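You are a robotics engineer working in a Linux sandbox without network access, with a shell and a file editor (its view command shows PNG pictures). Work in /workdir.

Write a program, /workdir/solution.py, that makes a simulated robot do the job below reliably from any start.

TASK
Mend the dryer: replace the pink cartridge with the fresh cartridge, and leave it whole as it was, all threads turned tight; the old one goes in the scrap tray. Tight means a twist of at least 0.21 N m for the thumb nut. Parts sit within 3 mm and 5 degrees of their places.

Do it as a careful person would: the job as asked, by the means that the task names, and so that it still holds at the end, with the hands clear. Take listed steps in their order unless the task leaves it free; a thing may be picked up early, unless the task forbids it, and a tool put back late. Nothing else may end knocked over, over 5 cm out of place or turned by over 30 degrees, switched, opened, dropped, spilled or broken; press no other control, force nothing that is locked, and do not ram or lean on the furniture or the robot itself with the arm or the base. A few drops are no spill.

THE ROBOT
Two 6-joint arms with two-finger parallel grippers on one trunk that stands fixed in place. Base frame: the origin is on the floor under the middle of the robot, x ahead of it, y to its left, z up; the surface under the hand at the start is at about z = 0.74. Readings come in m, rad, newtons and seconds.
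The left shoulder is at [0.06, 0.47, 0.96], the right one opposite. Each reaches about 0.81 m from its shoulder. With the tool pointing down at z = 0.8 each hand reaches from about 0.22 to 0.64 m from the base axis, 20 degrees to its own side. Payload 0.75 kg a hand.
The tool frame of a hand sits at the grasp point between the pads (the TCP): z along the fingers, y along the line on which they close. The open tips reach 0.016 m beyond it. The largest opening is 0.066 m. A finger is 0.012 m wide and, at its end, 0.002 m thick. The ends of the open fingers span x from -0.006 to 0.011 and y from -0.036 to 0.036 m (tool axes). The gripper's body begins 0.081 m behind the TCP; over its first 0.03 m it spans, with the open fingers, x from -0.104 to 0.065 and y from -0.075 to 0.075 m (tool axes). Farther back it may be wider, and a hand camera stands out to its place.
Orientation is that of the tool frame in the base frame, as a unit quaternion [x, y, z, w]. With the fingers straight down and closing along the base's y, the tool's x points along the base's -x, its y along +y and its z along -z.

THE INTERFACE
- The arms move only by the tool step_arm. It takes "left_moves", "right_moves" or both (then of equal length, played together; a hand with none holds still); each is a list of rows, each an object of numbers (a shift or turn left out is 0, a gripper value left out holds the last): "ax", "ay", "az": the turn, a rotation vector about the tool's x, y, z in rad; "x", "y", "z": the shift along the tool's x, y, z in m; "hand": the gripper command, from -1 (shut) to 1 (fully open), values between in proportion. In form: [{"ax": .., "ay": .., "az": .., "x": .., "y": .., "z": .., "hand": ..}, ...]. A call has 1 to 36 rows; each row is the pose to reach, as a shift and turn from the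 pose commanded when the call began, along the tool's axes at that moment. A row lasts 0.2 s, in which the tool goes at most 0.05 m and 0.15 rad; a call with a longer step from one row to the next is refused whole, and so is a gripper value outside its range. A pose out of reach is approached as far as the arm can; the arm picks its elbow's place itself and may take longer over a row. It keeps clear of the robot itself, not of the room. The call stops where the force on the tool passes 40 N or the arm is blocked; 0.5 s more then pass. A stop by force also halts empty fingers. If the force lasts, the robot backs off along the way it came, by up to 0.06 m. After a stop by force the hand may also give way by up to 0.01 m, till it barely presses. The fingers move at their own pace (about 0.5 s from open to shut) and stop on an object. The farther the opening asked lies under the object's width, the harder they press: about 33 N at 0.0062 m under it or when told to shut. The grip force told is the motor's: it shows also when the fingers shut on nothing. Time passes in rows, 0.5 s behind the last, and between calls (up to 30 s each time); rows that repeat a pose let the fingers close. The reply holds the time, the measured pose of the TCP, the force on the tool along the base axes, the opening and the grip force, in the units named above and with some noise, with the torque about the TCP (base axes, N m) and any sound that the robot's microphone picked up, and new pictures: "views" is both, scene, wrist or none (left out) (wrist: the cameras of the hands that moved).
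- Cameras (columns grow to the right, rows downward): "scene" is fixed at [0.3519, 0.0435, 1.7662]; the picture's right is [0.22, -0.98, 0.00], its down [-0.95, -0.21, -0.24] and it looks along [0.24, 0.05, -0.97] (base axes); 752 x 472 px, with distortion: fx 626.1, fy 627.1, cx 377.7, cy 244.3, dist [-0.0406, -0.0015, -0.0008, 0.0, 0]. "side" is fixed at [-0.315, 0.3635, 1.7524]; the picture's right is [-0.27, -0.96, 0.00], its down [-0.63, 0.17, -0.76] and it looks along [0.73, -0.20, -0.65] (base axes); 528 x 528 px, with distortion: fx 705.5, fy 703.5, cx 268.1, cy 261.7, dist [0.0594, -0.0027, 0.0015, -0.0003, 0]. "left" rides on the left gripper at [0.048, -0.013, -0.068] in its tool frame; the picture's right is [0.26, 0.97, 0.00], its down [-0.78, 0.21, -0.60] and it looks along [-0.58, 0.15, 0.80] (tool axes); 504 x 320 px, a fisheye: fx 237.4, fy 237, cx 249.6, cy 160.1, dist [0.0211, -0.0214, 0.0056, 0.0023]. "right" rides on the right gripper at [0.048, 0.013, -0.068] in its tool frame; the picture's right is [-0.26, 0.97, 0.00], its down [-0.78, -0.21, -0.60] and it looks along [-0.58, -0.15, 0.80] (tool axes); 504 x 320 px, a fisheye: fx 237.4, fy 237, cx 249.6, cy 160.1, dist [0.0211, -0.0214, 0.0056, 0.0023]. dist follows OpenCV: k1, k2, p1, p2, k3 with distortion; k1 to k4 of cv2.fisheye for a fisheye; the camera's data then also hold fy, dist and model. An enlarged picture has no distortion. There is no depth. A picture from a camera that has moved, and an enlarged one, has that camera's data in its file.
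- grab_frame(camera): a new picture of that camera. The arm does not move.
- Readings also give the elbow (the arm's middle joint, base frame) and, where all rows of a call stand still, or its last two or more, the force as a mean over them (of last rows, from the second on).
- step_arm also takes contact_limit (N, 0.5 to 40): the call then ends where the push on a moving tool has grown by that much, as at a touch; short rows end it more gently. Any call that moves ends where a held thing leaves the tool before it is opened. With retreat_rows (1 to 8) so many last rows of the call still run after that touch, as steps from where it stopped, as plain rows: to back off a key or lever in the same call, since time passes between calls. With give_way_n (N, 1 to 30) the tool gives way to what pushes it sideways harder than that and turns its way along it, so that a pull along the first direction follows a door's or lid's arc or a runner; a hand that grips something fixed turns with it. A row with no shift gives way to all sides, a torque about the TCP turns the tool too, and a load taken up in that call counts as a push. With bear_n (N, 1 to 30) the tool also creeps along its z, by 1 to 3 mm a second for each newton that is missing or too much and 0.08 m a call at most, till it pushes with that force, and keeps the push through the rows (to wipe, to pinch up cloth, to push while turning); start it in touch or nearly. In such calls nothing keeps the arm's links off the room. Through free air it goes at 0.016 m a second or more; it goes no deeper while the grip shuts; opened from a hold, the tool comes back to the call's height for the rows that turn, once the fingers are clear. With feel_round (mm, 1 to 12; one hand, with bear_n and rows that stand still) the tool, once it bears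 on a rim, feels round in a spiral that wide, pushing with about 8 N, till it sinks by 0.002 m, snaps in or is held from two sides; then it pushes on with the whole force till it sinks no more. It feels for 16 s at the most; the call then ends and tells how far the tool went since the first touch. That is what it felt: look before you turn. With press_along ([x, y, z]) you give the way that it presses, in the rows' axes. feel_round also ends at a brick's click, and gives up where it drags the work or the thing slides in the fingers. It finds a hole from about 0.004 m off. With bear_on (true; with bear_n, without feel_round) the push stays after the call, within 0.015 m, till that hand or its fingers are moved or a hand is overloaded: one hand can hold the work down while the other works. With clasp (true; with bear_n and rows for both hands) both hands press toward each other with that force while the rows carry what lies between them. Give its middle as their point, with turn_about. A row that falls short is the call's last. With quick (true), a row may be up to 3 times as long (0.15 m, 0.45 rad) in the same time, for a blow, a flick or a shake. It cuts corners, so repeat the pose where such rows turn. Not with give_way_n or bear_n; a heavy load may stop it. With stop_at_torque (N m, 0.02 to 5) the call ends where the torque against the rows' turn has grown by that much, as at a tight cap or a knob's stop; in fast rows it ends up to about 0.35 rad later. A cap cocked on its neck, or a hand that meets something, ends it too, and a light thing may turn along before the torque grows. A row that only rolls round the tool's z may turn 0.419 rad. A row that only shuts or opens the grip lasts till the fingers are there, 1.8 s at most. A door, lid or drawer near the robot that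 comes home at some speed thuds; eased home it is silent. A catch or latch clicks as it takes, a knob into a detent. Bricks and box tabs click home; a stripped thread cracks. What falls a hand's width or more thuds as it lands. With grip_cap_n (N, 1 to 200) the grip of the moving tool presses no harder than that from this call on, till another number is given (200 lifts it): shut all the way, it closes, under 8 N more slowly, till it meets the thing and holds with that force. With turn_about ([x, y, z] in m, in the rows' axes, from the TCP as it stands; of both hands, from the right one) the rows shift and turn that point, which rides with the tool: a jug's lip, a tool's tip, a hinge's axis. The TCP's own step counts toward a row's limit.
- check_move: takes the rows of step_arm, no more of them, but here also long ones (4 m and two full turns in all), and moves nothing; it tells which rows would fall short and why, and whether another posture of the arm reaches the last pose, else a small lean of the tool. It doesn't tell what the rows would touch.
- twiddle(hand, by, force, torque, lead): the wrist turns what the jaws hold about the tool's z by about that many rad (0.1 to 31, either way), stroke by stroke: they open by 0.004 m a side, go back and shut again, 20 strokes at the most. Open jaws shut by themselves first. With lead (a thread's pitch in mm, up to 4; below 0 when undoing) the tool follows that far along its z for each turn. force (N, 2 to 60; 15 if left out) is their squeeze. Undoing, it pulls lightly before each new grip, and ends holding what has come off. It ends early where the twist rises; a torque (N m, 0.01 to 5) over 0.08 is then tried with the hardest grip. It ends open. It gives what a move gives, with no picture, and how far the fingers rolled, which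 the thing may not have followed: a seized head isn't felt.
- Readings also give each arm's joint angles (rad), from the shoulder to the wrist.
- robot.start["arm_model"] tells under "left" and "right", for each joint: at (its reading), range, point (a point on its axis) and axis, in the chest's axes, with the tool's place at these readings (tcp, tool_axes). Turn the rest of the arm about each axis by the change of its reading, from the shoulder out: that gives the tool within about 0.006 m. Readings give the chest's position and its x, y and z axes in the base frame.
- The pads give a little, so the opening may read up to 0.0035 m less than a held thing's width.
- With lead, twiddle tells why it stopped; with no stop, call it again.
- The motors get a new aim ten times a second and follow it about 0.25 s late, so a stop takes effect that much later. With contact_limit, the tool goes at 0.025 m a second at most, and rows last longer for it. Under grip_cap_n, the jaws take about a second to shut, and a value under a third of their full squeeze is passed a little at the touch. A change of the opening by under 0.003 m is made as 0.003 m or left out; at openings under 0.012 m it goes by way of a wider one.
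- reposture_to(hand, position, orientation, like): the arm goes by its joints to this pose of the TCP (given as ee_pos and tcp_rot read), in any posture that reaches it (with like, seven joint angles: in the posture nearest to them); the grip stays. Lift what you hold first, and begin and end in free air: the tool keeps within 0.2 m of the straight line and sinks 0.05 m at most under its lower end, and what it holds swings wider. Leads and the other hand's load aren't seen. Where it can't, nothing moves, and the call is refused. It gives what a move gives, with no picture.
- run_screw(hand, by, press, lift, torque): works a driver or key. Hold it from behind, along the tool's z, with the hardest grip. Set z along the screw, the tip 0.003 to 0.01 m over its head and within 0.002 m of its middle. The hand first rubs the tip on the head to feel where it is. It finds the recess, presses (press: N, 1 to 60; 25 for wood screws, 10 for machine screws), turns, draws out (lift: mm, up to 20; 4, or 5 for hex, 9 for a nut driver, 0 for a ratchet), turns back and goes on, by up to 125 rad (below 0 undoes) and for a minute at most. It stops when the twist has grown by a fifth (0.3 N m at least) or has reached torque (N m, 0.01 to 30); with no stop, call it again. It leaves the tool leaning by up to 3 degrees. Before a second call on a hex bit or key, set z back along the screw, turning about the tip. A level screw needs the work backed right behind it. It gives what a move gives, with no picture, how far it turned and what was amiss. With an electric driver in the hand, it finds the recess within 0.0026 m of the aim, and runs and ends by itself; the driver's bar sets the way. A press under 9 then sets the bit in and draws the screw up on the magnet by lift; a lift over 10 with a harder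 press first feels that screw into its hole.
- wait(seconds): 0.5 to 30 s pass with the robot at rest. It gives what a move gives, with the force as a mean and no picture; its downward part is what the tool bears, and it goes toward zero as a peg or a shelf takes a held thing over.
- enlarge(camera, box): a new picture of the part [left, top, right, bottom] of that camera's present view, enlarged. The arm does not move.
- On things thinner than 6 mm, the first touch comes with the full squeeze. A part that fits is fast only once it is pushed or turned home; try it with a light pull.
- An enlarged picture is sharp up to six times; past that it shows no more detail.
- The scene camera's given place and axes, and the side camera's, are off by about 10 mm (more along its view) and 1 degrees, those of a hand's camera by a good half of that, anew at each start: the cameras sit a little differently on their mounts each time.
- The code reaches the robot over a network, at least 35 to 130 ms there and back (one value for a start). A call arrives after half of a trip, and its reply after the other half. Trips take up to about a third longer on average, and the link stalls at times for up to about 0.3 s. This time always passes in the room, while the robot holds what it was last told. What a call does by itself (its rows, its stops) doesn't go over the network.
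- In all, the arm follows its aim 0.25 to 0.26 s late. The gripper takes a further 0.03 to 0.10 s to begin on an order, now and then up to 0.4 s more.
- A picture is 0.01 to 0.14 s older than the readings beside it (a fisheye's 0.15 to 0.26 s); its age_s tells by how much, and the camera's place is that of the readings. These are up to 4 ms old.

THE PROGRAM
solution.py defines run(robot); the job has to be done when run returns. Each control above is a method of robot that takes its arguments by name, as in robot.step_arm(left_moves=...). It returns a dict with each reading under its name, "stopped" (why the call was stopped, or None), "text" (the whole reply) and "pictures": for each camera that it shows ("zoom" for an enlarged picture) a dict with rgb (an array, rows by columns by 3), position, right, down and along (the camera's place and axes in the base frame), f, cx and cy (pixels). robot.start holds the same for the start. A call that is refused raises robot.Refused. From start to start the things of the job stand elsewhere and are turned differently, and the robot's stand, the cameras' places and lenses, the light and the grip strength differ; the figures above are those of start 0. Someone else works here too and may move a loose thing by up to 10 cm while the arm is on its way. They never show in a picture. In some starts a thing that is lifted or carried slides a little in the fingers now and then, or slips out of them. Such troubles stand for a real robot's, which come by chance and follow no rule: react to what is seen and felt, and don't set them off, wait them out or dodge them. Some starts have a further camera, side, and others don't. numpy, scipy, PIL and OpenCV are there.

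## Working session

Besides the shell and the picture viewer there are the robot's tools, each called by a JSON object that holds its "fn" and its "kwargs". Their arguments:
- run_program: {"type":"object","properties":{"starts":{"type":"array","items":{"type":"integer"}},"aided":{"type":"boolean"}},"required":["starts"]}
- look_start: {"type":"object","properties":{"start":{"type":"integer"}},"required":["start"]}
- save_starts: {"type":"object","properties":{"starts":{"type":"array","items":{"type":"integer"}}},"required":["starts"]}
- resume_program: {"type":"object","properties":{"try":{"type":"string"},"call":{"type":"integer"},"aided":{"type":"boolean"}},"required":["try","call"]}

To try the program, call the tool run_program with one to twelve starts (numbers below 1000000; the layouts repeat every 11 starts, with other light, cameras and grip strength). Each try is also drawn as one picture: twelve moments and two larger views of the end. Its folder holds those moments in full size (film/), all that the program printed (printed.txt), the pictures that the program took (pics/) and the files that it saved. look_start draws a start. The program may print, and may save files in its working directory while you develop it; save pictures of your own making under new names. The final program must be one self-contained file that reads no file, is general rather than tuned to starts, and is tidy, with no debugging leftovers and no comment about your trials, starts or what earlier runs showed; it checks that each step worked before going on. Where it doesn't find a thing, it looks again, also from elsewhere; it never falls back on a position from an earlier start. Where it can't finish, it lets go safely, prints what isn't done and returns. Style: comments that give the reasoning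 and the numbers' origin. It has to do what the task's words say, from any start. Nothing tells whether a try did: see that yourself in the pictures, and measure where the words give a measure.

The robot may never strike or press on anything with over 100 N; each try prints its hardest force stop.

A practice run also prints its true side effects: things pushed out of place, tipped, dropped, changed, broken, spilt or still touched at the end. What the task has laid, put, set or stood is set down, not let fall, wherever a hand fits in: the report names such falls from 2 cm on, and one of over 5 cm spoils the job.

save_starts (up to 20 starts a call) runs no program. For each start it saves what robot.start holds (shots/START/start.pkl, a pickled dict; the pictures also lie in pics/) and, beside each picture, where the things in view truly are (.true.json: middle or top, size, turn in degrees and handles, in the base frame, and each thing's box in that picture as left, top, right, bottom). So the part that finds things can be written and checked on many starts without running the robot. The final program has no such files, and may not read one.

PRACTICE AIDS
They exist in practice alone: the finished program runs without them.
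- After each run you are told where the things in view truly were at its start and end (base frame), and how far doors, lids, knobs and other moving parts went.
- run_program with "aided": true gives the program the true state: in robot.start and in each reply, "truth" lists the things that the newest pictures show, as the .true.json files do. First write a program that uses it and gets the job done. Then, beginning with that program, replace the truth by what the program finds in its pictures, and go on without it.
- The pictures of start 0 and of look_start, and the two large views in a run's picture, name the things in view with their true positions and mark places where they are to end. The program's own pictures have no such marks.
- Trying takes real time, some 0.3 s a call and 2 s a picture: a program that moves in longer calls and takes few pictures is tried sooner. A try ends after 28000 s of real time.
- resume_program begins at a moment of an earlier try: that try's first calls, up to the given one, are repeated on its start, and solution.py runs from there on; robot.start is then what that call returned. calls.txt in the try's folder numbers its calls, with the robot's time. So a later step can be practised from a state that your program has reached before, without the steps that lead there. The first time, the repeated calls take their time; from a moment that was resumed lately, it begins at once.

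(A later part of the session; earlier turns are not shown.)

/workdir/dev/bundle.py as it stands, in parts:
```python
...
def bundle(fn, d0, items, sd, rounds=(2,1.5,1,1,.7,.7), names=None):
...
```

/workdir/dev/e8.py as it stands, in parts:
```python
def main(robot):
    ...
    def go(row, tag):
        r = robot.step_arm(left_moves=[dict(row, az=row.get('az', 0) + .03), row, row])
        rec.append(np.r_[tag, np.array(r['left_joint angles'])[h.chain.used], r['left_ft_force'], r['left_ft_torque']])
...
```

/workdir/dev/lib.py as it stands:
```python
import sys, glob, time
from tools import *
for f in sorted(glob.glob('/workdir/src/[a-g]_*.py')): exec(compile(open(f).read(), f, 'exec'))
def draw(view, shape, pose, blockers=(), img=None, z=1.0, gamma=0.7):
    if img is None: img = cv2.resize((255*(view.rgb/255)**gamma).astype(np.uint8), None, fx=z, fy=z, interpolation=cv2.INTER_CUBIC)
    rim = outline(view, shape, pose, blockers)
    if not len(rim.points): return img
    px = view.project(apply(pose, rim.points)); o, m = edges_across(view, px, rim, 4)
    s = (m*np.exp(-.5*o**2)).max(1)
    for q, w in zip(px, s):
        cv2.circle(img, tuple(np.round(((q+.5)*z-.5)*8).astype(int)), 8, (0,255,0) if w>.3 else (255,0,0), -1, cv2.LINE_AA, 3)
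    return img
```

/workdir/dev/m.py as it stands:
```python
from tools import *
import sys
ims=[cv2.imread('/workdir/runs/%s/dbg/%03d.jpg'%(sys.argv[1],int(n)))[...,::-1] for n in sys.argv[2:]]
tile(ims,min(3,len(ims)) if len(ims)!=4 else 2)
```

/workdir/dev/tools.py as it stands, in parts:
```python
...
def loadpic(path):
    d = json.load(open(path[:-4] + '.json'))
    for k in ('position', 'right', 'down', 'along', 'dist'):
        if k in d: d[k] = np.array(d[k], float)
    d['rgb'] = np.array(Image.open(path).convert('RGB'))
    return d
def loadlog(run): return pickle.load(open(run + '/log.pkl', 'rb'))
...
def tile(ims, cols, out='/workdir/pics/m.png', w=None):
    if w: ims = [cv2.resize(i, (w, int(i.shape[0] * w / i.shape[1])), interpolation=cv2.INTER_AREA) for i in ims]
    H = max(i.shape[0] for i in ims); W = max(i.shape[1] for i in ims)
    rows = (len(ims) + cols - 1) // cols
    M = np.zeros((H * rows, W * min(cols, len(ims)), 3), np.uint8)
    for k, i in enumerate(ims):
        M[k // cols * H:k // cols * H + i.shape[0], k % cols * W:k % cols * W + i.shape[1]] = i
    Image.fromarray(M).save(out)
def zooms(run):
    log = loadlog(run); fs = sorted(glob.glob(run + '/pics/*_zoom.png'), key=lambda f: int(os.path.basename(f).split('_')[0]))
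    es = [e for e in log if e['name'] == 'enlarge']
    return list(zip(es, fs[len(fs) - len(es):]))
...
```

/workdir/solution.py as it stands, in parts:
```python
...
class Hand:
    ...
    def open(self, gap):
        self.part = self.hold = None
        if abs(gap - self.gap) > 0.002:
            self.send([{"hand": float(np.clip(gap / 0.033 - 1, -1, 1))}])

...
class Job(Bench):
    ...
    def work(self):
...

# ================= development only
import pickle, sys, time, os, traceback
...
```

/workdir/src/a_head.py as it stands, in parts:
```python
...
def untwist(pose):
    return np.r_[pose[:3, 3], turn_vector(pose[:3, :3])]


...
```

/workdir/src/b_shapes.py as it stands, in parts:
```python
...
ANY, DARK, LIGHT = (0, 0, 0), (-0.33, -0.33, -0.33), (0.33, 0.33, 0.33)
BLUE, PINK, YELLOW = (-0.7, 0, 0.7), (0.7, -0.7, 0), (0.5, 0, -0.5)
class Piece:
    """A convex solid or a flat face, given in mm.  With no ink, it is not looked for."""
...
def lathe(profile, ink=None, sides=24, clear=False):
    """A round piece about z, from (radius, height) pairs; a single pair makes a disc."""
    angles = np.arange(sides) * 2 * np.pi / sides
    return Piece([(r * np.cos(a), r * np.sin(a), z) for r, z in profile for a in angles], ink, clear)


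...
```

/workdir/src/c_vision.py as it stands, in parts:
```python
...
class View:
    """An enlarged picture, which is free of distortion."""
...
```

```bash
cd /workdir && for s in 0 1 2 5 6; do echo ==== $s; tail -n 32 runs/020_start$s/out.txt | cut -c1-170; done
```

```text
==== 0
    [168] sight_hold -> None pinch [ 1.7 -0.1 10.9] tilt [-8.4  0.2] gap 54.5 
    [175] lower -> False foot [-153.8   86.8   -1.2] tilt [-0.3  0.3] 
      [180] fit jacket 0.58 [-1.7 -1.4  1.2  1.1]
    [180] sight_part -> True jacket [-153.3   86.8   -0.1] tilt 0.0 err [ 1.9 -1.8  0.9  1.  -2.9  0. ] 
[180 t280] bring pink tray
    [180] stopover -> Leg(3.36 left lean 5 table[420.   40.  740.1])  (9s)
[180 t280] pick L pink 0.0873
      [183] fit base 0.68 [-0.4 -0.2 -1.3  0.2]
    [183] sight_dryer -> True err [-0.76 -1.93 -0.83  1.19 -3.78 -0.31] 
      [183] fit pink 0.46 [ 0.   0.8 -2.2  0.3]
    [183] sight_part -> True pink [-0.9  0.2 32.6] tilt 0.2 err [-0.6 -2.  -1.3  1.2 -3.7 -0.3] 
      [189] fit base 0.69 [ 0.5 -0.3  0.9  0.2]
    [189] sight_dryer -> True err [-1.28 -2.09 -0.48  1.08 -3.8  -0.41] 
      [189] fit pink 0.43 [ 0.  -0.1  0.3  0.2]
    [189] sight_part -> True pink [-0.8  0.2 32.4] tilt 0.3 err [-1.3 -2.1 -0.4  1.1 -3.7 -0.4] 
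      [194] fit pink 0.53 [-0.2  0.3 -0.1  0.4]
    [194] sight_hold -> None pinch [ 2.7 -0.2 13.3] tilt [-4.6  0.1] gap 39.0 
      [197] fit pink 0.54 [-0. -0. -0.  0.]
    [197] sight_hold -> None pinch [ 2.7 -0.2 13.3] tilt [-4.6  0.1] gap 39.0 
[197 t313] set_down L table[420.   40.  740.1]
      [200] fit pink 0.58 [-0.  -0.1 -0.   0.1]
    [200] sight_hold -> None pinch [ 2.7 -0.2 13.3] tilt [-4.6  0.1] gap 39.0 
    [205] lower -> False foot [-132.6 -194.2    1.2] tilt [-0.6  0.4] 
      [210] fit pink 0.35 [ 1.5 -0.6 -3.3  1.5]
    [210] sight_part -> True pink [-133.  -194.5    0.2] tilt 0.1 err [-0.1 -2.2 -2.3 -0.3 -3.5 -0.4] 
[212 t342] pick R pink 0.4363
      [214] fit fingers 0.71 [-4.4 -8.2 -6.2  0.2]
      [218] fit pink -0.00 [-12.4   5.1   1.    1. ]
    [218] sight_part -> False pink [-133.  -194.5    0.2] tilt 0.1 err [0. 0. 0. 0. 0. 0.] 
[219 t352] search R pink
Not done: the pink cartridge is not where it was
cpu 55
==== 1
    [103] comes_away -> False foot [  0.4  -0.2 142.6] tilt [-0.1  0.4] 
    [109] comes_away -> True foot [  1.1  -0.8 148.2] tilt [0.  0.1] 
      [112] fit nut 0.62 [-0.1  0.8  0.9  2.2]
    [112] sight_hold -> None pinch [-1.3  0.1 13.5] tilt [ 2.1 -1. ] gap 30.8 
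[112 t164] set_down L table[420.  340.  740.1]
      [117] fit nut 0.56 [-0.   0.1  0.   0.1]
    [117] sight_hold -> None pinch [-1.3  0.1 13.5] tilt [ 2.1 -0.9] gap 30.8 
    [123] lower -> False foot [-134.   111.8   -2.1] tilt [-0.1 -0. ] 
      [128] fit nut 0.36 [-0.6  0.7 -0.8 13.6]
    [128] sight_part -> True nut [-134.9  112.5    0. ] tilt 0.1 err [ 8.2 -5.2 -5.4 12.9 11.3 -2.6] 
[128 t190] bring lid table
    [128] stopover -> Leg(3.31 left lean 0 table[400.  220.  740.1])  (9s)
[128 t190] pick L lid 0.0000
      [132] fit base 0.65 [ 0.  -0.7 -0.5  0.4]
    [132] sight_dryer -> True err [-1.42 -0.88 -3.49  6.79 -1.09 -1.51] 
      [132] fit lid 0.39 [ 0.1  0.3 -0.5  0.6]
    [132] sight_part -> True lid [ -0.1   0.  108.3] tilt 0.4 err [-1.3 -0.9 -3.8  6.8 -0.9 -1.5] 
      [138] fit base 0.60 [ 0.5 -0.4  0.3  0.3]
    [138] sight_dryer -> True err [-1.79 -1.05 -3.3   6.63 -1.14 -1.97] 
      [138] fit lid 0.46 [-0.1 -0.1 -0.1  0.3]
    [138] sight_part -> True lid [ -0.3   0.  108.4] tilt 0.2 err [-1.8 -1.  -3.3  6.7 -1.2 -2. ] 
      [146] fit lid 0.48 [ 0.  -0.7 -0.3  0.2]
    [146] sight_hold -> None pinch [ 2.9 -0.2 11.8] tilt [0.2 0.2] gap 25.5 
[146 t221] set_down L table[400.  220.  740.1]
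      [149] fit lid 0.59 [ 0.1 -0.1  0.1  0.2]
    [149] sight_hold -> None pinch [ 2.9 -0.1 11.9] tilt [0.2 0. ] gap 25.5 
    [156] lower -> False foot [-150.7  -10.9    1.8] tilt [-0.8  0.4] 
      [161] fit lid 0.10 [ -4.7 -10.8  -1.9   5. ]
    [161] sight_part -> False lid [-148.8  -11.     0. ] tilt 0.0 err [ 8.2 -5.2 -5.4 12.9 11.3 -2.6] 
[161 t241] search L lid
Not done: the lid is not where it was
cpu 29
==== 2
    [118] sight_part -> True lid [ -0.   -0.1 108. ] tilt 0.3 err [ 1.6  0.4 -2.1  2.1 -2.5 -0. ] 
      [126] fit base 0.74 [0.7 0.  0.4 0.2]
    [126] sight_dryer -> True err [ 1.12  0.25 -1.73  1.95 -2.6  -0.21] 
      [126] fit lid 0.53 [ 0.  -0.1  0.   0.1]
    [126] sight_part -> True lid [ -0.   -0.1 107.9] tilt 0.3 err [ 1.1  0.2 -1.7  1.9 -2.6 -0.2] 
      [130] fit lid 0.56 [-0.3  1.5 -0.8  0.4]
    [130] sight_hold -> None pinch [ 3.  -0.1 12.3] tilt [-0.1 -0.2] gap 25.5 
      [133] fit lid 0.56 [0. 0. 0. 0.]
    [133] sight_hold -> None pinch [ 3.  -0.1 12.3] tilt [-0.1 -0.2] gap 25.4 
[133 t197] set_down L table[420.  160.  740.4]
      [136] fit lid 0.50 [-0.  -0.1  0.1  0.1]
    [136] sight_hold -> None pinch [ 2.9 -0.1 12.4] tilt [-0.2 -0. ] gap 25.4 
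    [143] lower -> False foot [-135.   -72.7    0.8] tilt [-0.3  0.3] 
      [148] fit lid 0.47 [-0.2 -1.  -1.8  1.5]
    [148] sight_part -> True lid [-135.1  -72.9    0.1] tilt 0.1 err [ 3.1  0.4 -1.7  0.9 -2.5 -0.3] 
[148 t214] bring jacket table
    [148] stopover -> Leg(1.85 left lean 5 table[380.  280.  740.4])  (6s)
[148 t214] pick L jacket 0.0873
      [152] fit base 0.68 [0.2 0.  0.3 0.1]
    [152] sight_dryer -> True err [ 1.12  0.22 -1.48  1.89 -2.55 -0.44] 
      [152] fit jacket 0.50 [ 0.2 -0.6  0.4  0.1]
    [152] sight_part -> True jacket [-0.2  0.1 23.4] tilt 0.1 err [ 1.1  0.2 -1.3  1.9 -2.5 -0.4] 
      [161] fit base 0.68 [0.4 0.1 0.2 0.2]
    [161] sight_dryer -> True err [ 0.58 -0.06 -1.19  1.81 -2.69 -0.85] 
      [161] fit jacket 0.56 [-0.   0.   0.2  0.2]
    [161] sight_part -> True jacket [-0.1  0.1 23.3] tilt 0.2 err [ 0.6 -0.1 -1.2  1.8 -2.6 -0.9] 
      [165] fit jacket 0.53 [-0.4  0.9  0.3  0.6]
    [165] sight_hold -> None pinch [ 3.3 -0.1 14. ] tilt [-4.5  0.1] gap 54.6 
[165 t244] set_down L table[380.  280.  740.4]
   [166] STOP stopped in row 15 (left hand): the held thing left the tool; the commanded pose is now the measured one
Not done: the jacket slipped out
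cpu 37
==== 5
[141 t226] bring jacket table
    [141] stopover -> Leg(2.13 left lean 5 table[440.  160.  740.1])  (7s)
[141 t226] pick L jacket 0.0873
      [145] fit base 0.52 [-0.2  0.2  0.3  0.1]
    [145] sight_dryer -> True err [-0.19 -0.66  0.71 -2.07 -0.57  0.62] 
      [145] fit jacket 0.41 [ 0.4 -0.7 -0.1  0.2]
    [145] sight_part -> True jacket [-0.6  0.4 23.6] tilt 0.2 err [-0.1 -0.7  0.8 -2.1 -0.5  0.6] 
      [151] fit base 0.62 [-0.4 -0.4 -0.3  0.5]
    [151] sight_dryer -> True err [-0.53 -0.38  0.85 -2.15 -1.05  0.83] 
      [151] fit jacket 0.47 [-0.   0.3  0.3  0.6]
    [151] sight_part -> True jacket [-0.4  0.3 23.6] tilt 0.5 err [-0.3 -0.4  0.8 -2.1 -0.8  0.8] 
      [157] fit jacket 0.46 [-0.1  0.8  0.2  0.6]
    [157] sight_hold -> None pinch [ 1.9  0.1 11.4] tilt [-4.1  0.2] gap 54.5 
[157 t256] set_down L table[440.  160.  740.1]
      [160] fit jacket 0.48 [ 0.2 -0.3  0.4  0.2]
    [160] sight_hold -> None pinch [ 1.8  0.1 11.9] tilt [-4.3  0.1] gap 54.5 
    [167] lower -> False foot [-115.2  -69.4   -0.3] tilt [-0.5  0.4] 
      [172] fit jacket 0.50 [0.2 1.6 1.9 1.3]
    [172] sight_part -> True jacket [-115.2  -69.5   -0. ] tilt 0.1 err [-0.2 -0.2  1.4 -1.8  0.4  0.8] 
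[172 t276] bring pink tray
[172 t276] pick L pink 0.1745
      [175] fit base 0.52 [-0.  -0.2  0.1  0.1]
    [175] sight_dryer -> True err [-0.05 -0.25  1.02 -2.17 -0.69  0.76] 
      [175] fit pink 0.36 [-0.   0.9 -2.3  0.5]
    [175] sight_part -> True pink [-1.1  0.4 32.7] tilt 0.3 err [ 0.2 -0.3  0.5 -2.1 -0.5  0.8] 
      [181] fit base 0.53 [-0.7 -0.5  1.5  0.8]
    [181] sight_dryer -> True err [ 0.95 -0.03  1.82 -1.76  0.26  0.91] 
      [181] fit pink 0.31 [0.1 0.1 0.1 0.8]
    [181] sight_part -> True pink [-0.9  0.4 32.7] tilt 0.2 err [ 0.7 -0.   1.8 -1.8 -0.   0.9] 
   [190] STOP stopped in row 9 (left hand): the held thing left the tool; the commanded pose is now the measured one
Not done: the pink cartridge slipped out
cpu 43
==== 6
[24 t40] unscrew L [487.1 296.9 894. ]
    [35] comes_away -> False foot [ -0.2   0.1 136.1] tilt [-0.3  0.2] 
    [47] comes_away -> False foot [  0.3   0.2 137.3] tilt [-0.1  0.4] 
    [56] comes_away -> False foot [ -0.    0.3 138.5] tilt [ 0.1 -0.2] 
    [62] comes_away -> False foot [ -0.1   0.3 139.2] tilt [0.4 0.1] 
    [68] comes_away -> False foot [  0.1   0.1 140. ] tilt [0.2 0.1] 
    [77] comes_away -> False foot [  0.5  -0.1 141.3] tilt [-0.5  0.1] 
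    [85] comes_away -> False foot [ -0.    0.1 142. ] tilt [ 0.3 -0.3] 
    [92] comes_away -> True foot [ -2.5   2.1 145.6] tilt [ 0.7 -0.4] 
      [95] fit nut 0.27 [-1.   1.5 -0.1 18.9]
      [95] fit nut 0.59 [ 0.2 -0.2  0.1  1. ]
    [95] sight_hold -> None pinch [ 0.3  0.1 14.5] tilt [ 0.9 -0.7] gap 30.9 
[95 t152] set_down L table[360.  200.  740.1]
      [100] fit nut 0.49 [-0.   0.1  0.1  0.2]
    [100] sight_hold -> None pinch [ 0.2  0.1 14.5] tilt [ 1.2 -0.8] gap 30.9 
    [108] lower -> False foot [-124.6  -98.2   -1.4] tilt [-0.3  0.2] 
      [113] fit nut 0.53 [ 0.1 -0.8  0.5  0.5]
    [113] sight_part -> True nut [-124.9  -98.2   -0.1] tilt 0.0 err [ 1.7 -1.7  0.1  0.1  1.2 -0.5] 
[113 t179] bring lid table
    [113] stopover -> Leg(1.54 left lean 0 table[360.  380.  740.1])  (5s)
[113 t179] pick L lid 0.0000
      [117] fit base 0.68 [ 0.  -0.3 -0.3  0.3]
    [117] sight_dryer -> True err [ 0.53 -0.94 -0.85 -0.26  0.46 -0.28] 
      [117] fit lid 0.45 [-0.2 -0.1 -0.   0.5]
    [117] sight_part -> True lid [ -0.1  -0.1 108. ] tilt 0.3 err [ 0.6 -1.  -0.9 -0.1  0.5 -0.3] 
      [123] fit base 0.65 [ 0.6 -0.1  0.3  0.1]
    [123] sight_dryer -> True err [ 0.36 -1.29 -0.59 -0.25  0.46 -0.29] 
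      [123] fit lid 0.50 [-0.1 -0.   0.   0.1]
    [123] sight_part -> True lid [ -0.1  -0.1 107.9] tilt 0.3 err [ 0.4 -1.3 -0.6 -0.3  0.4 -0.3] 
   [125] STOP stopped in row 8 (left hand): the held thing left the tool; the commanded pose is now the measured one
Not done: the lid slipped out
cpu 23
```

View /workdir/runs/020_start2/film.png

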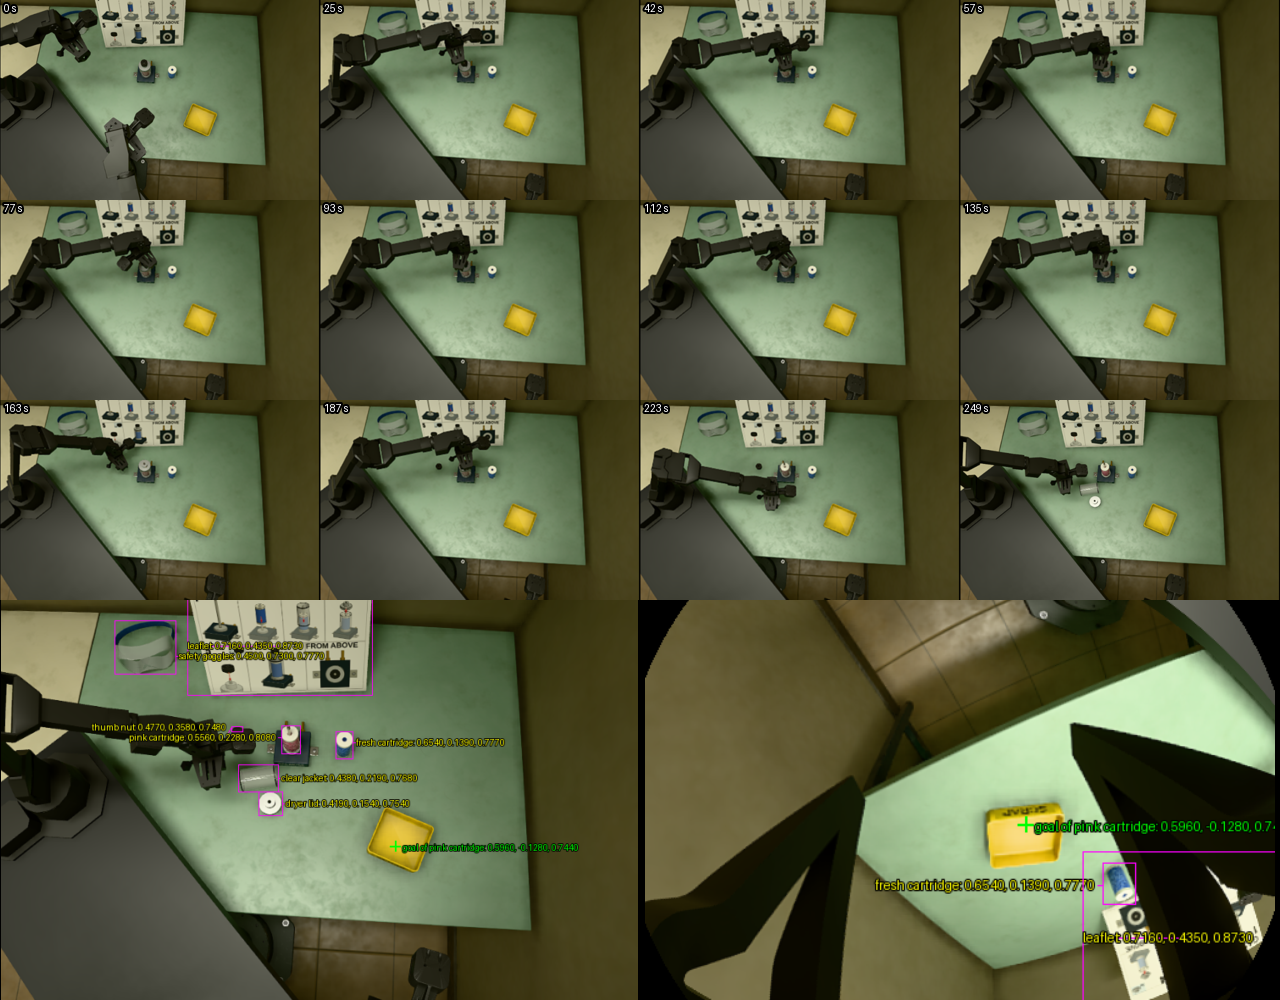

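```bash
cd /workdir && for s in 2 5 6; do echo == $s; cat runs/020_start$s/printed.txt | tail -5; tail -4 runs/020_start$s/calls.txt | cut -c1-250; done; cd dev; python3 - <<'E'
from tools import *
for s,n in ((2,166),(5,190),(6,125)):
    log=loadlog('/workdir/runs/020_start%d'%s)
    for e in log[n-2:n+1]:
        print(s,e['n'],e['name'],len(e['kw'].get('left_moves',[])), e['rep']['text'][:700].replace('\n',' | '))
        print()
E
```

```text
== 2
Not done: the jacket slipped out
cpu 37

163 242.9 s step_arm
164 244.0 s wait
165 244.0 s enlarge
166 249.4 s step_arm
== 5
Not done: the pink cartridge slipped out
cpu 43

187 295.2 s step_arm
188 296.2 s step_arm
189 297.7 s step_arm
190 300.6 s step_arm
== 6
Not done: the lid slipped out
cpu 23

122 197.9 s wait
123 198.0 s enlarge
124 200.5 s step_arm
125 203.2 s step_arm
2 164 wait 0 clock: 244.0 | left_ee_pos: [0.556, 0.2309, 0.9782] | left_tcp_rot: [0.219, 0.975, -0.028, 0.021] | left_ft_force: [-14.1, 8.0, -4.7] | left_mean force: [-15.13, 7.25, -4.84] | left_ft_torque: [0.0, -0.06, -0.07] | left_finger_gap: 0.0546 | left_gripper_force: 30.0 | left_joint angles: [0.433, 0.714, 0.0, 0.759, 0.045, 1.616, -0.005] | left_elbow: [0.2789, 0.3692, 1.1477] | right_ee_pos: [0.3222, -0.3286, 1.074] | right_tcp_rot: [-0.245, 0.97, 0.008, 0.007] | right_ft_force: [0.5, -0.4, -0.5] | right_mean force: [0.24, -0.2, -0.07] | right_ft_torque: [0.0, 0.02, 0.0] | right_finger_gap: 0.066 | right_gripper_force: 0.1 | right_joint angles: [0.485, -0.213, 0.0, 1.758, 0.012, 1.58, -0.009] | right_elbow: [0.055, -0.472, 1.2661]

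2 165 enlarge 0 1.61 times; it has an f, cx and cy of its own

2 166 step_arm 15 clock: 249.4 | left_ee_pos: [0.3813, 0.2748, 0.8441] | left_tcp_rot: [0.262, 0.964, -0.03, 0.036] | left_ft_force: [-2.8, 1.3, -0.7] | left_ft_torque: [-0.02, -0.07, 0.06] | left_finger_gap: 0.0 | left_gripper_force: 23.2 | left_joint angles: [0.524, 0.243, 0.0, 2.032, 0.058, 0.784, -0.045] | left_elbow: [0.1729, 0.4052, 1.2371] | right_ee_pos: [0.3222, -0.3286, 1.074] | right_tcp_rot: [-0.245, 0.97, 0.008, 0.007] | right_ft_force: [0.6, -0.9, 0.2] | right_ft_torque: [0.0, -0.01, -0.01] | right_finger_gap: 0.066 | right_gripper_force: 0.1 | right_joint angles: [0.485, -0.213, 0.0, 1.758, 0.012, 1.58, -0.009] | right_elbow: [0.055, -0.472, 1.2661] | left joints allow a turn about the tool's z of: [2.967, -2.967] | chest positio

5 188 step_arm 2 clock: 296.2 | left_ee_pos: [0.5558, 0.2297, 0.8369] | left_tcp_rot: [0.235, 0.969, -0.003, 0.077] | left_ft_force: [1.8, -1.6, -4.5] | left_ft_torque: [0.0, -0.11, 0.1] | left_finger_gap: 0.0656 | left_gripper_force: 0.1 | left_joint angles: [0.463, 0.721, 0.0, 1.232, -0.033, 1.038, 0.0] | left_elbow: [0.277, 0.3619, 1.1461] | right_ee_pos: [0.32, -0.3282, 1.0729] | right_tcp_rot: [-0.248, 0.969, 0.009, 0.006] | right_ft_force: [0.6, -0.5, -0.1] | right_ft_torque: [0.01, 0.0, 0.0] | right_finger_gap: 0.0659 | right_gripper_force: 0.0 | right_joint angles: [0.489, -0.218, 0.0, 1.766, 0.014, 1.58, -0.012] | right_elbow: [0.054, -0.4731, 1.2662] | left joints allow a turn about the tool's z of: [2.967, -2.967] | chest position: 

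5 189 step_arm 1 clock: 297.7 | left_ee_pos: [0.5563, 0.2287, 0.838] | left_tcp_rot: [0.235, 0.969, -0.006, 0.079] | left_ft_force: [8.0, -3.9, 0.2] | left_mean force: [7.31, -4.14, -0.69] | left_ft_torque: [0.01, 0.08, -0.09] | left_finger_gap: 0.0392 | left_gripper_force: 31.8 | left_joint angles: [0.461, 0.717, 0.0, 1.232, -0.028, 1.035, -0.002] | left_elbow: [0.2769, 0.362, 1.147] | right_ee_pos: [0.32, -0.3282, 1.0729] | right_tcp_rot: [-0.248, 0.969, 0.009, 0.006] | right_ft_force: [0.0, 0.1, 0.4] | right_mean force: [-0.02, -0.06, 0.16] | right_ft_torque: [-0.02, 0.0, 0.01] | right_finger_gap: 0.0659 | right_gripper_force: 0.0 | right_joint angles: [0.489, -0.218, 0.0, 1.766, 0.014, 1.58, -0.012] | right_elbow: [0.054, -0.4731, 1.2662] | 

5 190 step_arm 17 clock: 300.6 | left_ee_pos: [0.5544, 0.2303, 0.8985] | left_tcp_rot: [0.238, 0.968, -0.003, 0.077] | left_ft_force: [-6.5, 3.3, 0.3] | left_ft_torque: [-0.03, 0.04, -0.06] | left_finger_gap: 0.0073 | left_gripper_force: 32.1 | left_joint angles: [0.463, 0.642, 0.0, 1.161, -0.03, 1.189, -0.01] | left_elbow: [0.2642, 0.369, 1.1648] | right_ee_pos: [0.32, -0.3282, 1.0729] | right_tcp_rot: [-0.248, 0.969, 0.009, 0.006] | right_ft_force: [-0.6, -0.1, 0.0] | right_ft_torque: [0.02, -0.01, 0.02] | right_finger_gap: 0.0659 | right_gripper_force: 0.1 | right_joint angles: [0.489, -0.218, 0.0, 1.766, 0.014, 1.58, -0.012] | right_elbow: [0.054, -0.4731, 1.2662] | left joints allow a turn about the tool's z of: [2.967, -2.967] | chest pos

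6 123 enlarge 0 1.61 times; it has an f, cx and cy of its own

6 124 step_arm 1 clock: 200.5 | left_ee_pos: [0.4877, 0.2979, 0.8799] | left_tcp_rot: [0.19, 0.982, -0.002, 0.004] | left_ft_force: [5.0, -1.4, 6.9] | left_mean force: [2.93, -0.86, 5.27] | left_ft_torque: [0.12, 0.32, 0.14] | left_finger_gap: 0.0252 | left_gripper_force: 32.8 | left_joint angles: [0.382, 0.457, 0.0, 1.538, 0.002, 1.14, -0.003] | left_elbow: [0.2321, 0.4011, 1.2029] | right_ee_pos: [0.322, -0.3287, 1.0721] | right_tcp_rot: [-0.248, 0.969, 0.009, 0.004] | right_ft_force: [0.1, -0.4, 0.6] | right_mean force: [0.02, 0.29, 0.1] | right_ft_torque: [-0.02, -0.04, 0.01] | right_finger_gap: 0.0659 | right_gripper_force: 0.1 | right_joint angles: [0.483, -0.211, 0.0, 1.763, 0.016, 1.58, -0.017] | right_elbow: [0.056, -0.4723, 1.266] | le

6 125 step_arm 8 clock: 203.2 | left_ee_pos: [0.4844, 0.2982, 0.9283] | left_tcp_rot: [0.191, 0.982, -0.001, 0.0] | left_ft_force: [2.2, -0.8, 0.4] | left_ft_torque: [0.09, 0.04, 0.03] | left_finger_gap: 0.0 | left_gripper_force: 24.3 | left_joint angles: [0.384, 0.396, 0.0, 1.466, 0.002, 1.281, -0.002] | left_elbow: [0.2181, 0.4061, 1.2143] | right_ee_pos: [0.322, -0.3287, 1.0721] | right_tcp_rot: [-0.248, 0.969, 0.009, 0.004] | right_ft_force: [-0.7, 1.6, -0.4] | right_ft_torque: [-0.01, 0.0, 0.05] | right_finger_gap: 0.0659 | right_gripper_force: 0.1 | right_joint angles: [0.483, -0.211, 0.0, 1.763, 0.016, 1.58, -0.017] | right_elbow: [0.056, -0.4723, 1.266] | left joints allow a turn about the tool's z of: [2.967, -2.967] | chest position:
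```

```bash
cd /workdir/dev && python3 m.py 020_start1 117 128 161 && cat t19.py | head -40
```

```text
from jl import *
np.set_printoptions(precision=1,suppress=True,linewidth=200)
log=loadlog('/workdir/runs/'+sys.argv[1]); 
def rd(r): return frame(Rotation.from_quat(r['left_tcp_rot']).as_matrix(), r['left_ee_pos'])
eye=apply(inv(rd(log[0]['rep'])),np.array(log[0]['rep']['pictures']['left']['position']))
o=[]
for a,b in zip(log,log[1:]):
    if a['name']=='step_arm' and b['name']=='enlarge' and b['kw']['camera']=='left':
        p=b['rep']['pictures']['zoom']; d=(np.array(p['position'])-apply(rd(a['rep']),eye))*1e3; o.append(d)
        if norm(d)>.7 or b['n']==388: print(b['n'],d,p.get('age_s'),b['rep'].get('clock'),a['rep']['clock'])
print(np.std(o,0),len(o), list(p), b['rep'].keys(), [e['rep']['text'] for e in log if e['n']==388])
C,out=jointlog(sys.argv[1])
for x in out:
    if 379<=x['n']<=394: print(x['n'],x['P'][:3,3]*1e3, x['cmd'][:3,3]*1e3, x['rep']['clock'])
```

View /workdir/pics/m.png

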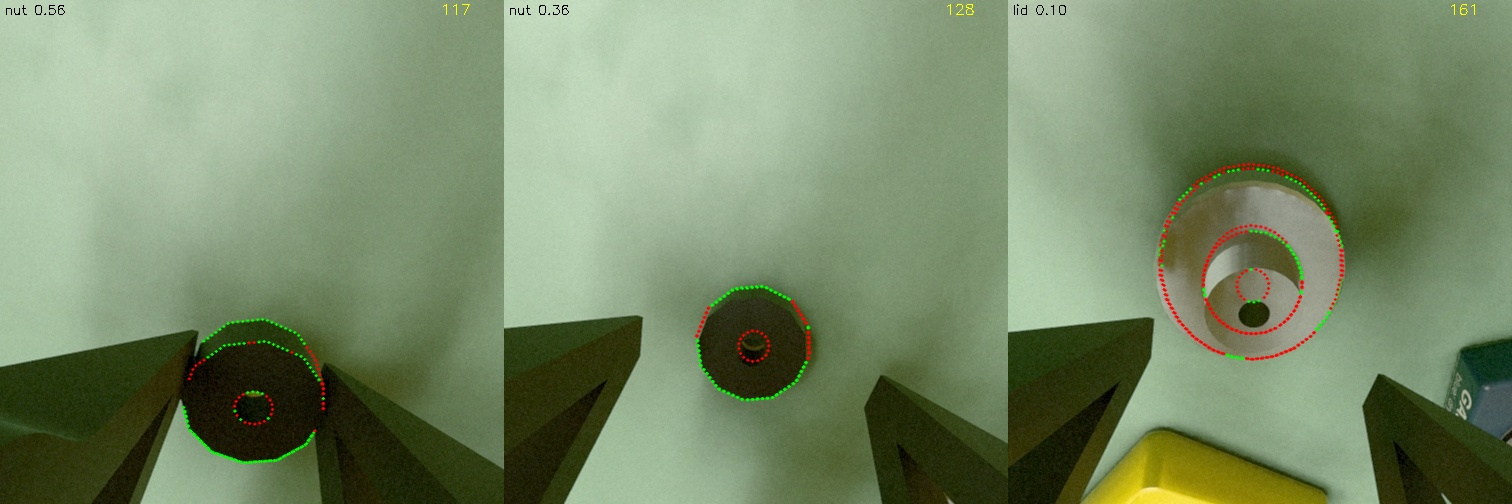

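```bash
cd /workdir/dev && python3 - <<'E'
from tools import *
L=[('020_start5',175),('020_start5',181),('020_start0',210),('020_start0',189),('020_start0',200),('020_start0',218)]
tile([cv2.imread('/workdir/runs/%s/dbg/%03d.jpg'%x)[...,::-1] for x in L],3)
E
grep -n "fit \(pink\|fresh\)" ../runs/020_start4/out.txt ../runs/012_start3/out.txt | cut -c1-120; cat bundle.py | head -60
```

```text
../runs/020_start4/out.txt:76:      [167] fit pink 0.32 [ 0.2  1.  -2.5  0.6]
../runs/020_start4/out.txt:80:      [174] fit pink 0.33 [-0.1  0.   0.4  0.2]
../runs/020_start4/out.txt:82:      [180] fit pink 0.49 [-0.   0.1  0.1  0.1]
../runs/020_start4/out.txt:85:      [183] fit pink 0.49 [-0.  -0.   0.1  0. ]
../runs/020_start4/out.txt:88:      [192] fit pink 0.39 [-0.3  1.6 -3.5  0.9]
../runs/020_start4/out.txt:92:      [195] fit fresh 0.45 [-3.1  3.3 -1.9  0.3]
../runs/020_start4/out.txt:94:      [201] fit fresh 0.47 [ 0.1 -0.9  1.5  0.2]
../runs/020_start4/out.txt:96:      [206] fit fresh 0.60 [-0.2  1.2 -0.1  0.2]
../runs/020_start4/out.txt:98:      [209] fit fresh 0.60 [-0. -0.  0.  0.]
../runs/020_start4/out.txt:101:      [212] fit fresh 0.53 [-0.1  0.  -0.   0.1]
../runs/020_start4/out.txt:105:      [223] fit fresh 0.53 [0. 0. 0. 0.]
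../runs/020_start4/out.txt:109:      [227] fit fresh 0.52 [-0. -0. -0.  0.]
../runs/020_start4/out.txt:119:      [257] fit fresh 0.46 [ 0.4  1.2 -2.2  0.5]
../runs/012_start3/out.txt:74:      [153] fit pink 0.54 [ 0.1  0.7 -2.3  0.2]
../runs/012_start3/out.txt:78:      [159] fit pink 0.41 [-0.  -0.1  0.2  0.2]
../runs/012_start3/out.txt:80:      [166] fit pink 0.51 [0.1 0.  0.3 0.3]
../runs/012_start3/out.txt:83:      [168] fit pink 0.57 [-0.1  0.   0.1  0.1]
../runs/012_start3/out.txt:86:      [176] fit pink 0.53 [-0.8 -0.6 -2.   0.7]
../runs/012_start3/out.txt:90:      [178] fit fresh 0.62 [-1.6  0.3 -3.3  0.5]
../runs/012_start3/out.txt:92:      [182] fit fresh 0.51 [ 0.4 -0.9  1.2  0.3]
../runs/012_start3/out.txt:94:      [187] fit fresh 0.62 [ 0.1 -1.3 -0.9  0.4]
../runs/012_start3/out.txt:97:      [189] fit fresh 0.59 [-0. -0. -0.  0.]
../runs/012_start3/out.txt:101:      [199] fit fresh 0.56 [0. 0. 0. 0.]
../runs/012_start3/out.txt:105:      [207] fit fresh 0.55 [0. 0. 0. 0.]
../runs/012_start3/out.txt:109:      [211] fit fresh 0.55 [ 0. -0.  0.  0.]
../runs/012_start3/out.txt:115:      [222] fit fresh 0.55 [ 0.  -0.  -0.1  0.1]
../runs/012_start3/out.txt:128:      [252] fit fresh 0.60 [-0.   1.3 -2.7  0.3]
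from lib import *
def block(xs, ys, zs, ink=None, rounding=0.0):
    corners = np.array(list(itertools.product(xs, ys, zs)), float)
    ways = np.array([w for w in itertools.product((-1, 0, 1), repeat=3) if any(w)], float); ways /= norm(ways, axis=1)[:, None]
    if not rounding: return Piece(corners, ink)
    points = []
    for corner in corners:
        out = np.sign(corner - corners.mean(0)); points.extend(corner + rounding * (ways[(ways * out >= 0).all(1)] - out))
    return Piece(points, ink)
src=open('/workdir/src/c_vision.py').read(); src=src[src.index('def outline'):src.index('def contrast')]
src=src.replace('def outline','def outline2').replace('(0, 8)','(0, 12)').replace('for piece in shape:','for k, piece in enumerate(shape):').replace('(len(points), 1))]','(len(points), 1)), np.full(len(a), k), a, b, share]').replace('found[:, 5:])','found[:, 5:8]), found[:, 8:]')
exec(src)
def bundle(fn, d0, items, sd, rounds=(2,1.5,1,1,.7,.7), names=None):
    d=np.array(d0,float); n=len(d); sd=np.array(sd,float)*np.ones(n)
    for width in rounds:
        N=n+6*len(items); H=np.zeros((N,N)); g=np.zeros(N); H[:n,:n]=np.diag(1/sd**2); g[:n]=(d0-d)/sd**2; sc=[]; per={}
        for i,it in enumerate(items):
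            V,pose,bl,M,C,w=it[:6]; sh=fn(d,w); rim,idx=outline2(V,sh,pose,bl); k,a,b=idx[:,:3].astype(int).T; t=idx[:,3:]
            def pts(sh):
                allp=np.vstack([p.points for p in sh]); off=np.r_[0,np.cumsum([len(p.points) for p in sh])][k]
                return allp[off+a]*(1-t)+allp[off+b]*t
            P=apply(pose,rim.points); o,m=edges_across(V,V.project(P),rim,3*width+2)
            pull=np.c_[rim.normals,-(rim.normals*P[:,:2]).sum(1)/P[:,2]]*V.f/P[:,2:]@pose[:3,:3]
            J=np.zeros((len(P),N)); J[:,n+6*i:n+6*i+6]=np.c_[pull,np.cross(rim.points,pull)]
            for j in range(n): J[:,j]=((pts(fn(d+np.eye(n)[j]*.02,w))-rim.points)*pull).sum(1)/.02
            like=m*np.exp(-.5*(o/width)**2); wt=like/(like.sum(1,keepdims=True)+.1)/(1+width**2/2)
            H+=J.T@(J*wt.sum(1)[:,None]); g+=J.T@(wt*o).sum(1); s=slice(n+6*i,n+6*i+6); H[s,s]+=inv(C); g[s]-=inv(C)@untwist(inv(M)@pose)
            q=(m*np.exp(-.5*o**2)).max(1); sc.append(q.mean())
            for kk in set(k): per.setdefault(kk,[]).extend(q[k==kk])
        x=np.linalg.solve(H,g)*1.3; d+=x[:n]
        for i,it in enumerate(items): it[1]=it[1]@twist(x[n+6*i:n+6*i+6])
    print('dims',d.round(2),'\n sd ',np.sqrt(np.diag(inv(H))[:n]).round(2),'\n scores',np.round(sc,2),'\n pieces',{int(k):round(np.mean(v),2) for k,v in per.items()})
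    return d
def runviews(run):
    log=loadlog(run); out=[]
    for e,f in zooms(run):
        side=e['kw']['camera']
        if side not in('left','right'): continue
        r=[x for x in log if x['n']<e['n'] and 'left_ee_pos' in x['rep']][-1]['rep']
        out.append((View(loadpic(f)),frame(Rotation.from_quat(r[side+'_tcp_rot']).as_matrix(),r[side+'_ee_pos']),r[side+'_finger_gap'],int(os.path.basename(f)[:3])))
    return out
```

View /workdir/pics/m.png

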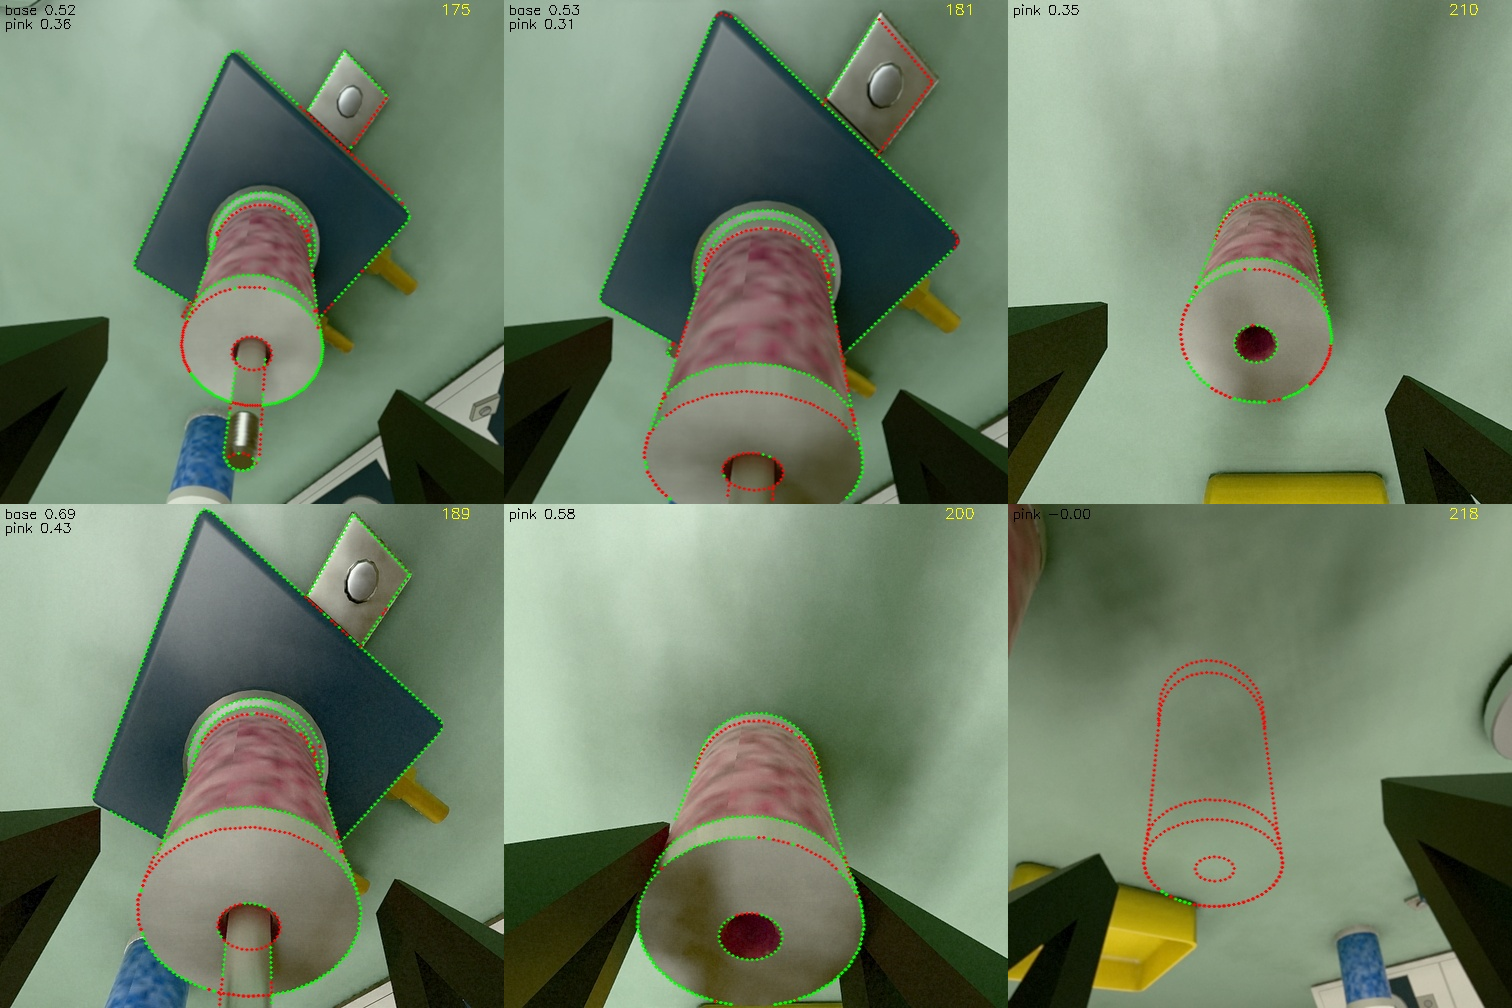

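```bash
cd /workdir/dev && cat > replay.py <<'E'
"""replay a run's own solution.py on its log; harvest all matches"""
from tools import *
import sys, os, tempfile
def harvest(run):
    run='/workdir/runs/'+run; log=loadlog(run); zs={e['n']:f for e,f in zooms(run)}
    def pics0():
        return {c:{**p,'rgb':np.array(Image.open(run+'/pics/000_%s.png'%c).convert('RGB'))} for c,p in log[0]['rep']['pictures'].items()}
    class R:
        n=0; Refused=type('Refused',(Exception,),{}); start={**log[0]['rep'],'pictures':pics0()}
        def __getattr__(s,name):
            def f(**k):
                s.n+=1; e=log[s.n]; assert e['name']==name,(s.n,name,e['name']); r=dict(e['rep'])
                if name=='enlarge': r['pictures']={'zoom':{**r['pictures']['zoom'],'rgb':np.array(Image.open(zs[s.n]).convert('RGB'))}}
                return r
            return f
    src=open(run+'/solution.py').read().split('# ================= development only')[0]; G={}; exec(src,G)
    r=R(); out=[]; m=G['match']; job=G['Job'](r)
    def match(view,shape,expected,doubt,blockers=(),**k):
        f=m(view,shape,expected,doubt,blockers,**k)
        name=[p.name.split()[0] for p in job.parts if p.shape is shape] or (['base'] if shape is G['BASE'] else ['?'])
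        if k.get('tries',8): out.append(dict(run=run,n=r.n,file=zs[r.n],name=name[0],pose=f.pose,score=f.score,expected=expected,doubt=doubt,held=len(blockers)==1,bl=[(p,[(q.points,q.opaque) for q in s]) for p,s in blockers]))
        return f
    G['match']=match
    try: job.work()
    except Exception as e: print(run,r.n,repr(e))
    pickle.dump(out,open(run+'/fits.pkl','wb'))
for r in sys.argv[1:]: harvest(r)
E
ls ../runs/020_start0/pics | head -8; (python3 replay.py 020_start0 020_start1 020_start2 & python3 replay.py 020_start4 020_start5 020_start6; wait)
```

```text
000_left.json
000_left.png
000_right.json
000_right.png
000_scene.json
000_scene.png
000_side.json
000_side.png
/workdir/runs/020_start0 219 Trouble('the pink cartridge is not where it was')
/workdir/runs/020_start1 161 Trouble('the lid is not where it was')
/workdir/runs/020_start2 166 Slipped('the jacket slipped out')
/workdir/runs/020_start4 416 Trouble('the nut is not to be seen on the rod')
/workdir/runs/020_start5 190 Slipped('the pink cartridge slipped out')
/workdir/runs/020_start6 125 Slipped('the lid slipped out')
```

```bash
cd /workdir/dev && cat > cal.py <<'E'
from bundle import *
np.set_printoptions(precision=2,suppress=True,linewidth=170)
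def fits(names,runs='020_start*',least=.3):
    out=[]
    for f in sorted(glob.glob('/workdir/runs/%s/fits.pkl'%runs)):
        out+=[x for x in pickle.load(open(f,'rb')) if x['name'] in names and x['score']>least]
    return out
def blk(x): return [(p,[Piece(q*1000,None,not o) for q,o in s]) for p,s in x['bl']]
def item(x,w=None,k=1): return [View(loadpic(x['file'])),x['pose'].copy(),blk(x),x['expected'],x['doubt']*k,w]
if __name__=='__main__':
    X=fits(['pink','fresh']); its=[item(x,PINK if x['name']=='pink' else BLUE) for x in X]
    def fn(d,ink):
        r,rb,h0,h1,H,rh=d
        return [lathe([(r,0),(r,h0)],ANY),lathe([(rb,h0),(rb,h1)],ink),lathe([(r,h1),(r,H)],ANY),lathe([(r,H)],ANY),lathe([(rh,H)],ink)]
    print(np.round([x['score'] for x in X],2))
    d=bundle(fn,[20,19.6,6.9,68.1,75,5.7],its,[.5,.5,1,1,1,.5],rounds=(3,2,2,1.5,1.5,1,1,.7,.7))
    print(np.array([untwist(inv(i[3])@i[1])[2]*1e3 for i in its]))
    ims=[draw(i[0],fn(d,i[5]),i[1],i[2]) for i in its]
    tile([ims[k] for k in (0,3,5,len(ims)-2,len(ims)-1,12)],3)
E
python3 cal.py
```

```text
[0.46 0.43 0.53 0.54 0.58 0.35 0.32 0.33 0.49 0.49 0.39 0.45 0.47 0.6  0.6  0.53 0.53 0.52 0.46 0.36 0.31]
dims [20.36 19.97  7.02 67.58 74.6   5.75] 
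 sd  [0.06 0.05 0.14 0.2  0.21 0.02] 
 scores [0.49 0.44 0.53 0.54 0.58 0.37 0.37 0.35 0.51 0.51 0.4  0.47 0.49 0.6  0.61 0.54 0.54 0.53 0.47 0.4  0.34] 
 pieces {0: np.float64(0.55), 1: np.float64(0.29), 2: np.float64(0.62), 3: np.float64(0.47), 4: np.float64(0.38)}
[ 0.9  -0.82 -0.16 -0.44 -0.47  0.95  1.28 -0.7  -0.33 -0.43  2.55  1.78 -2.39  0.17 -0.64 -0.57 -0.59 -0.59  1.16  1.19 -0.34]
```

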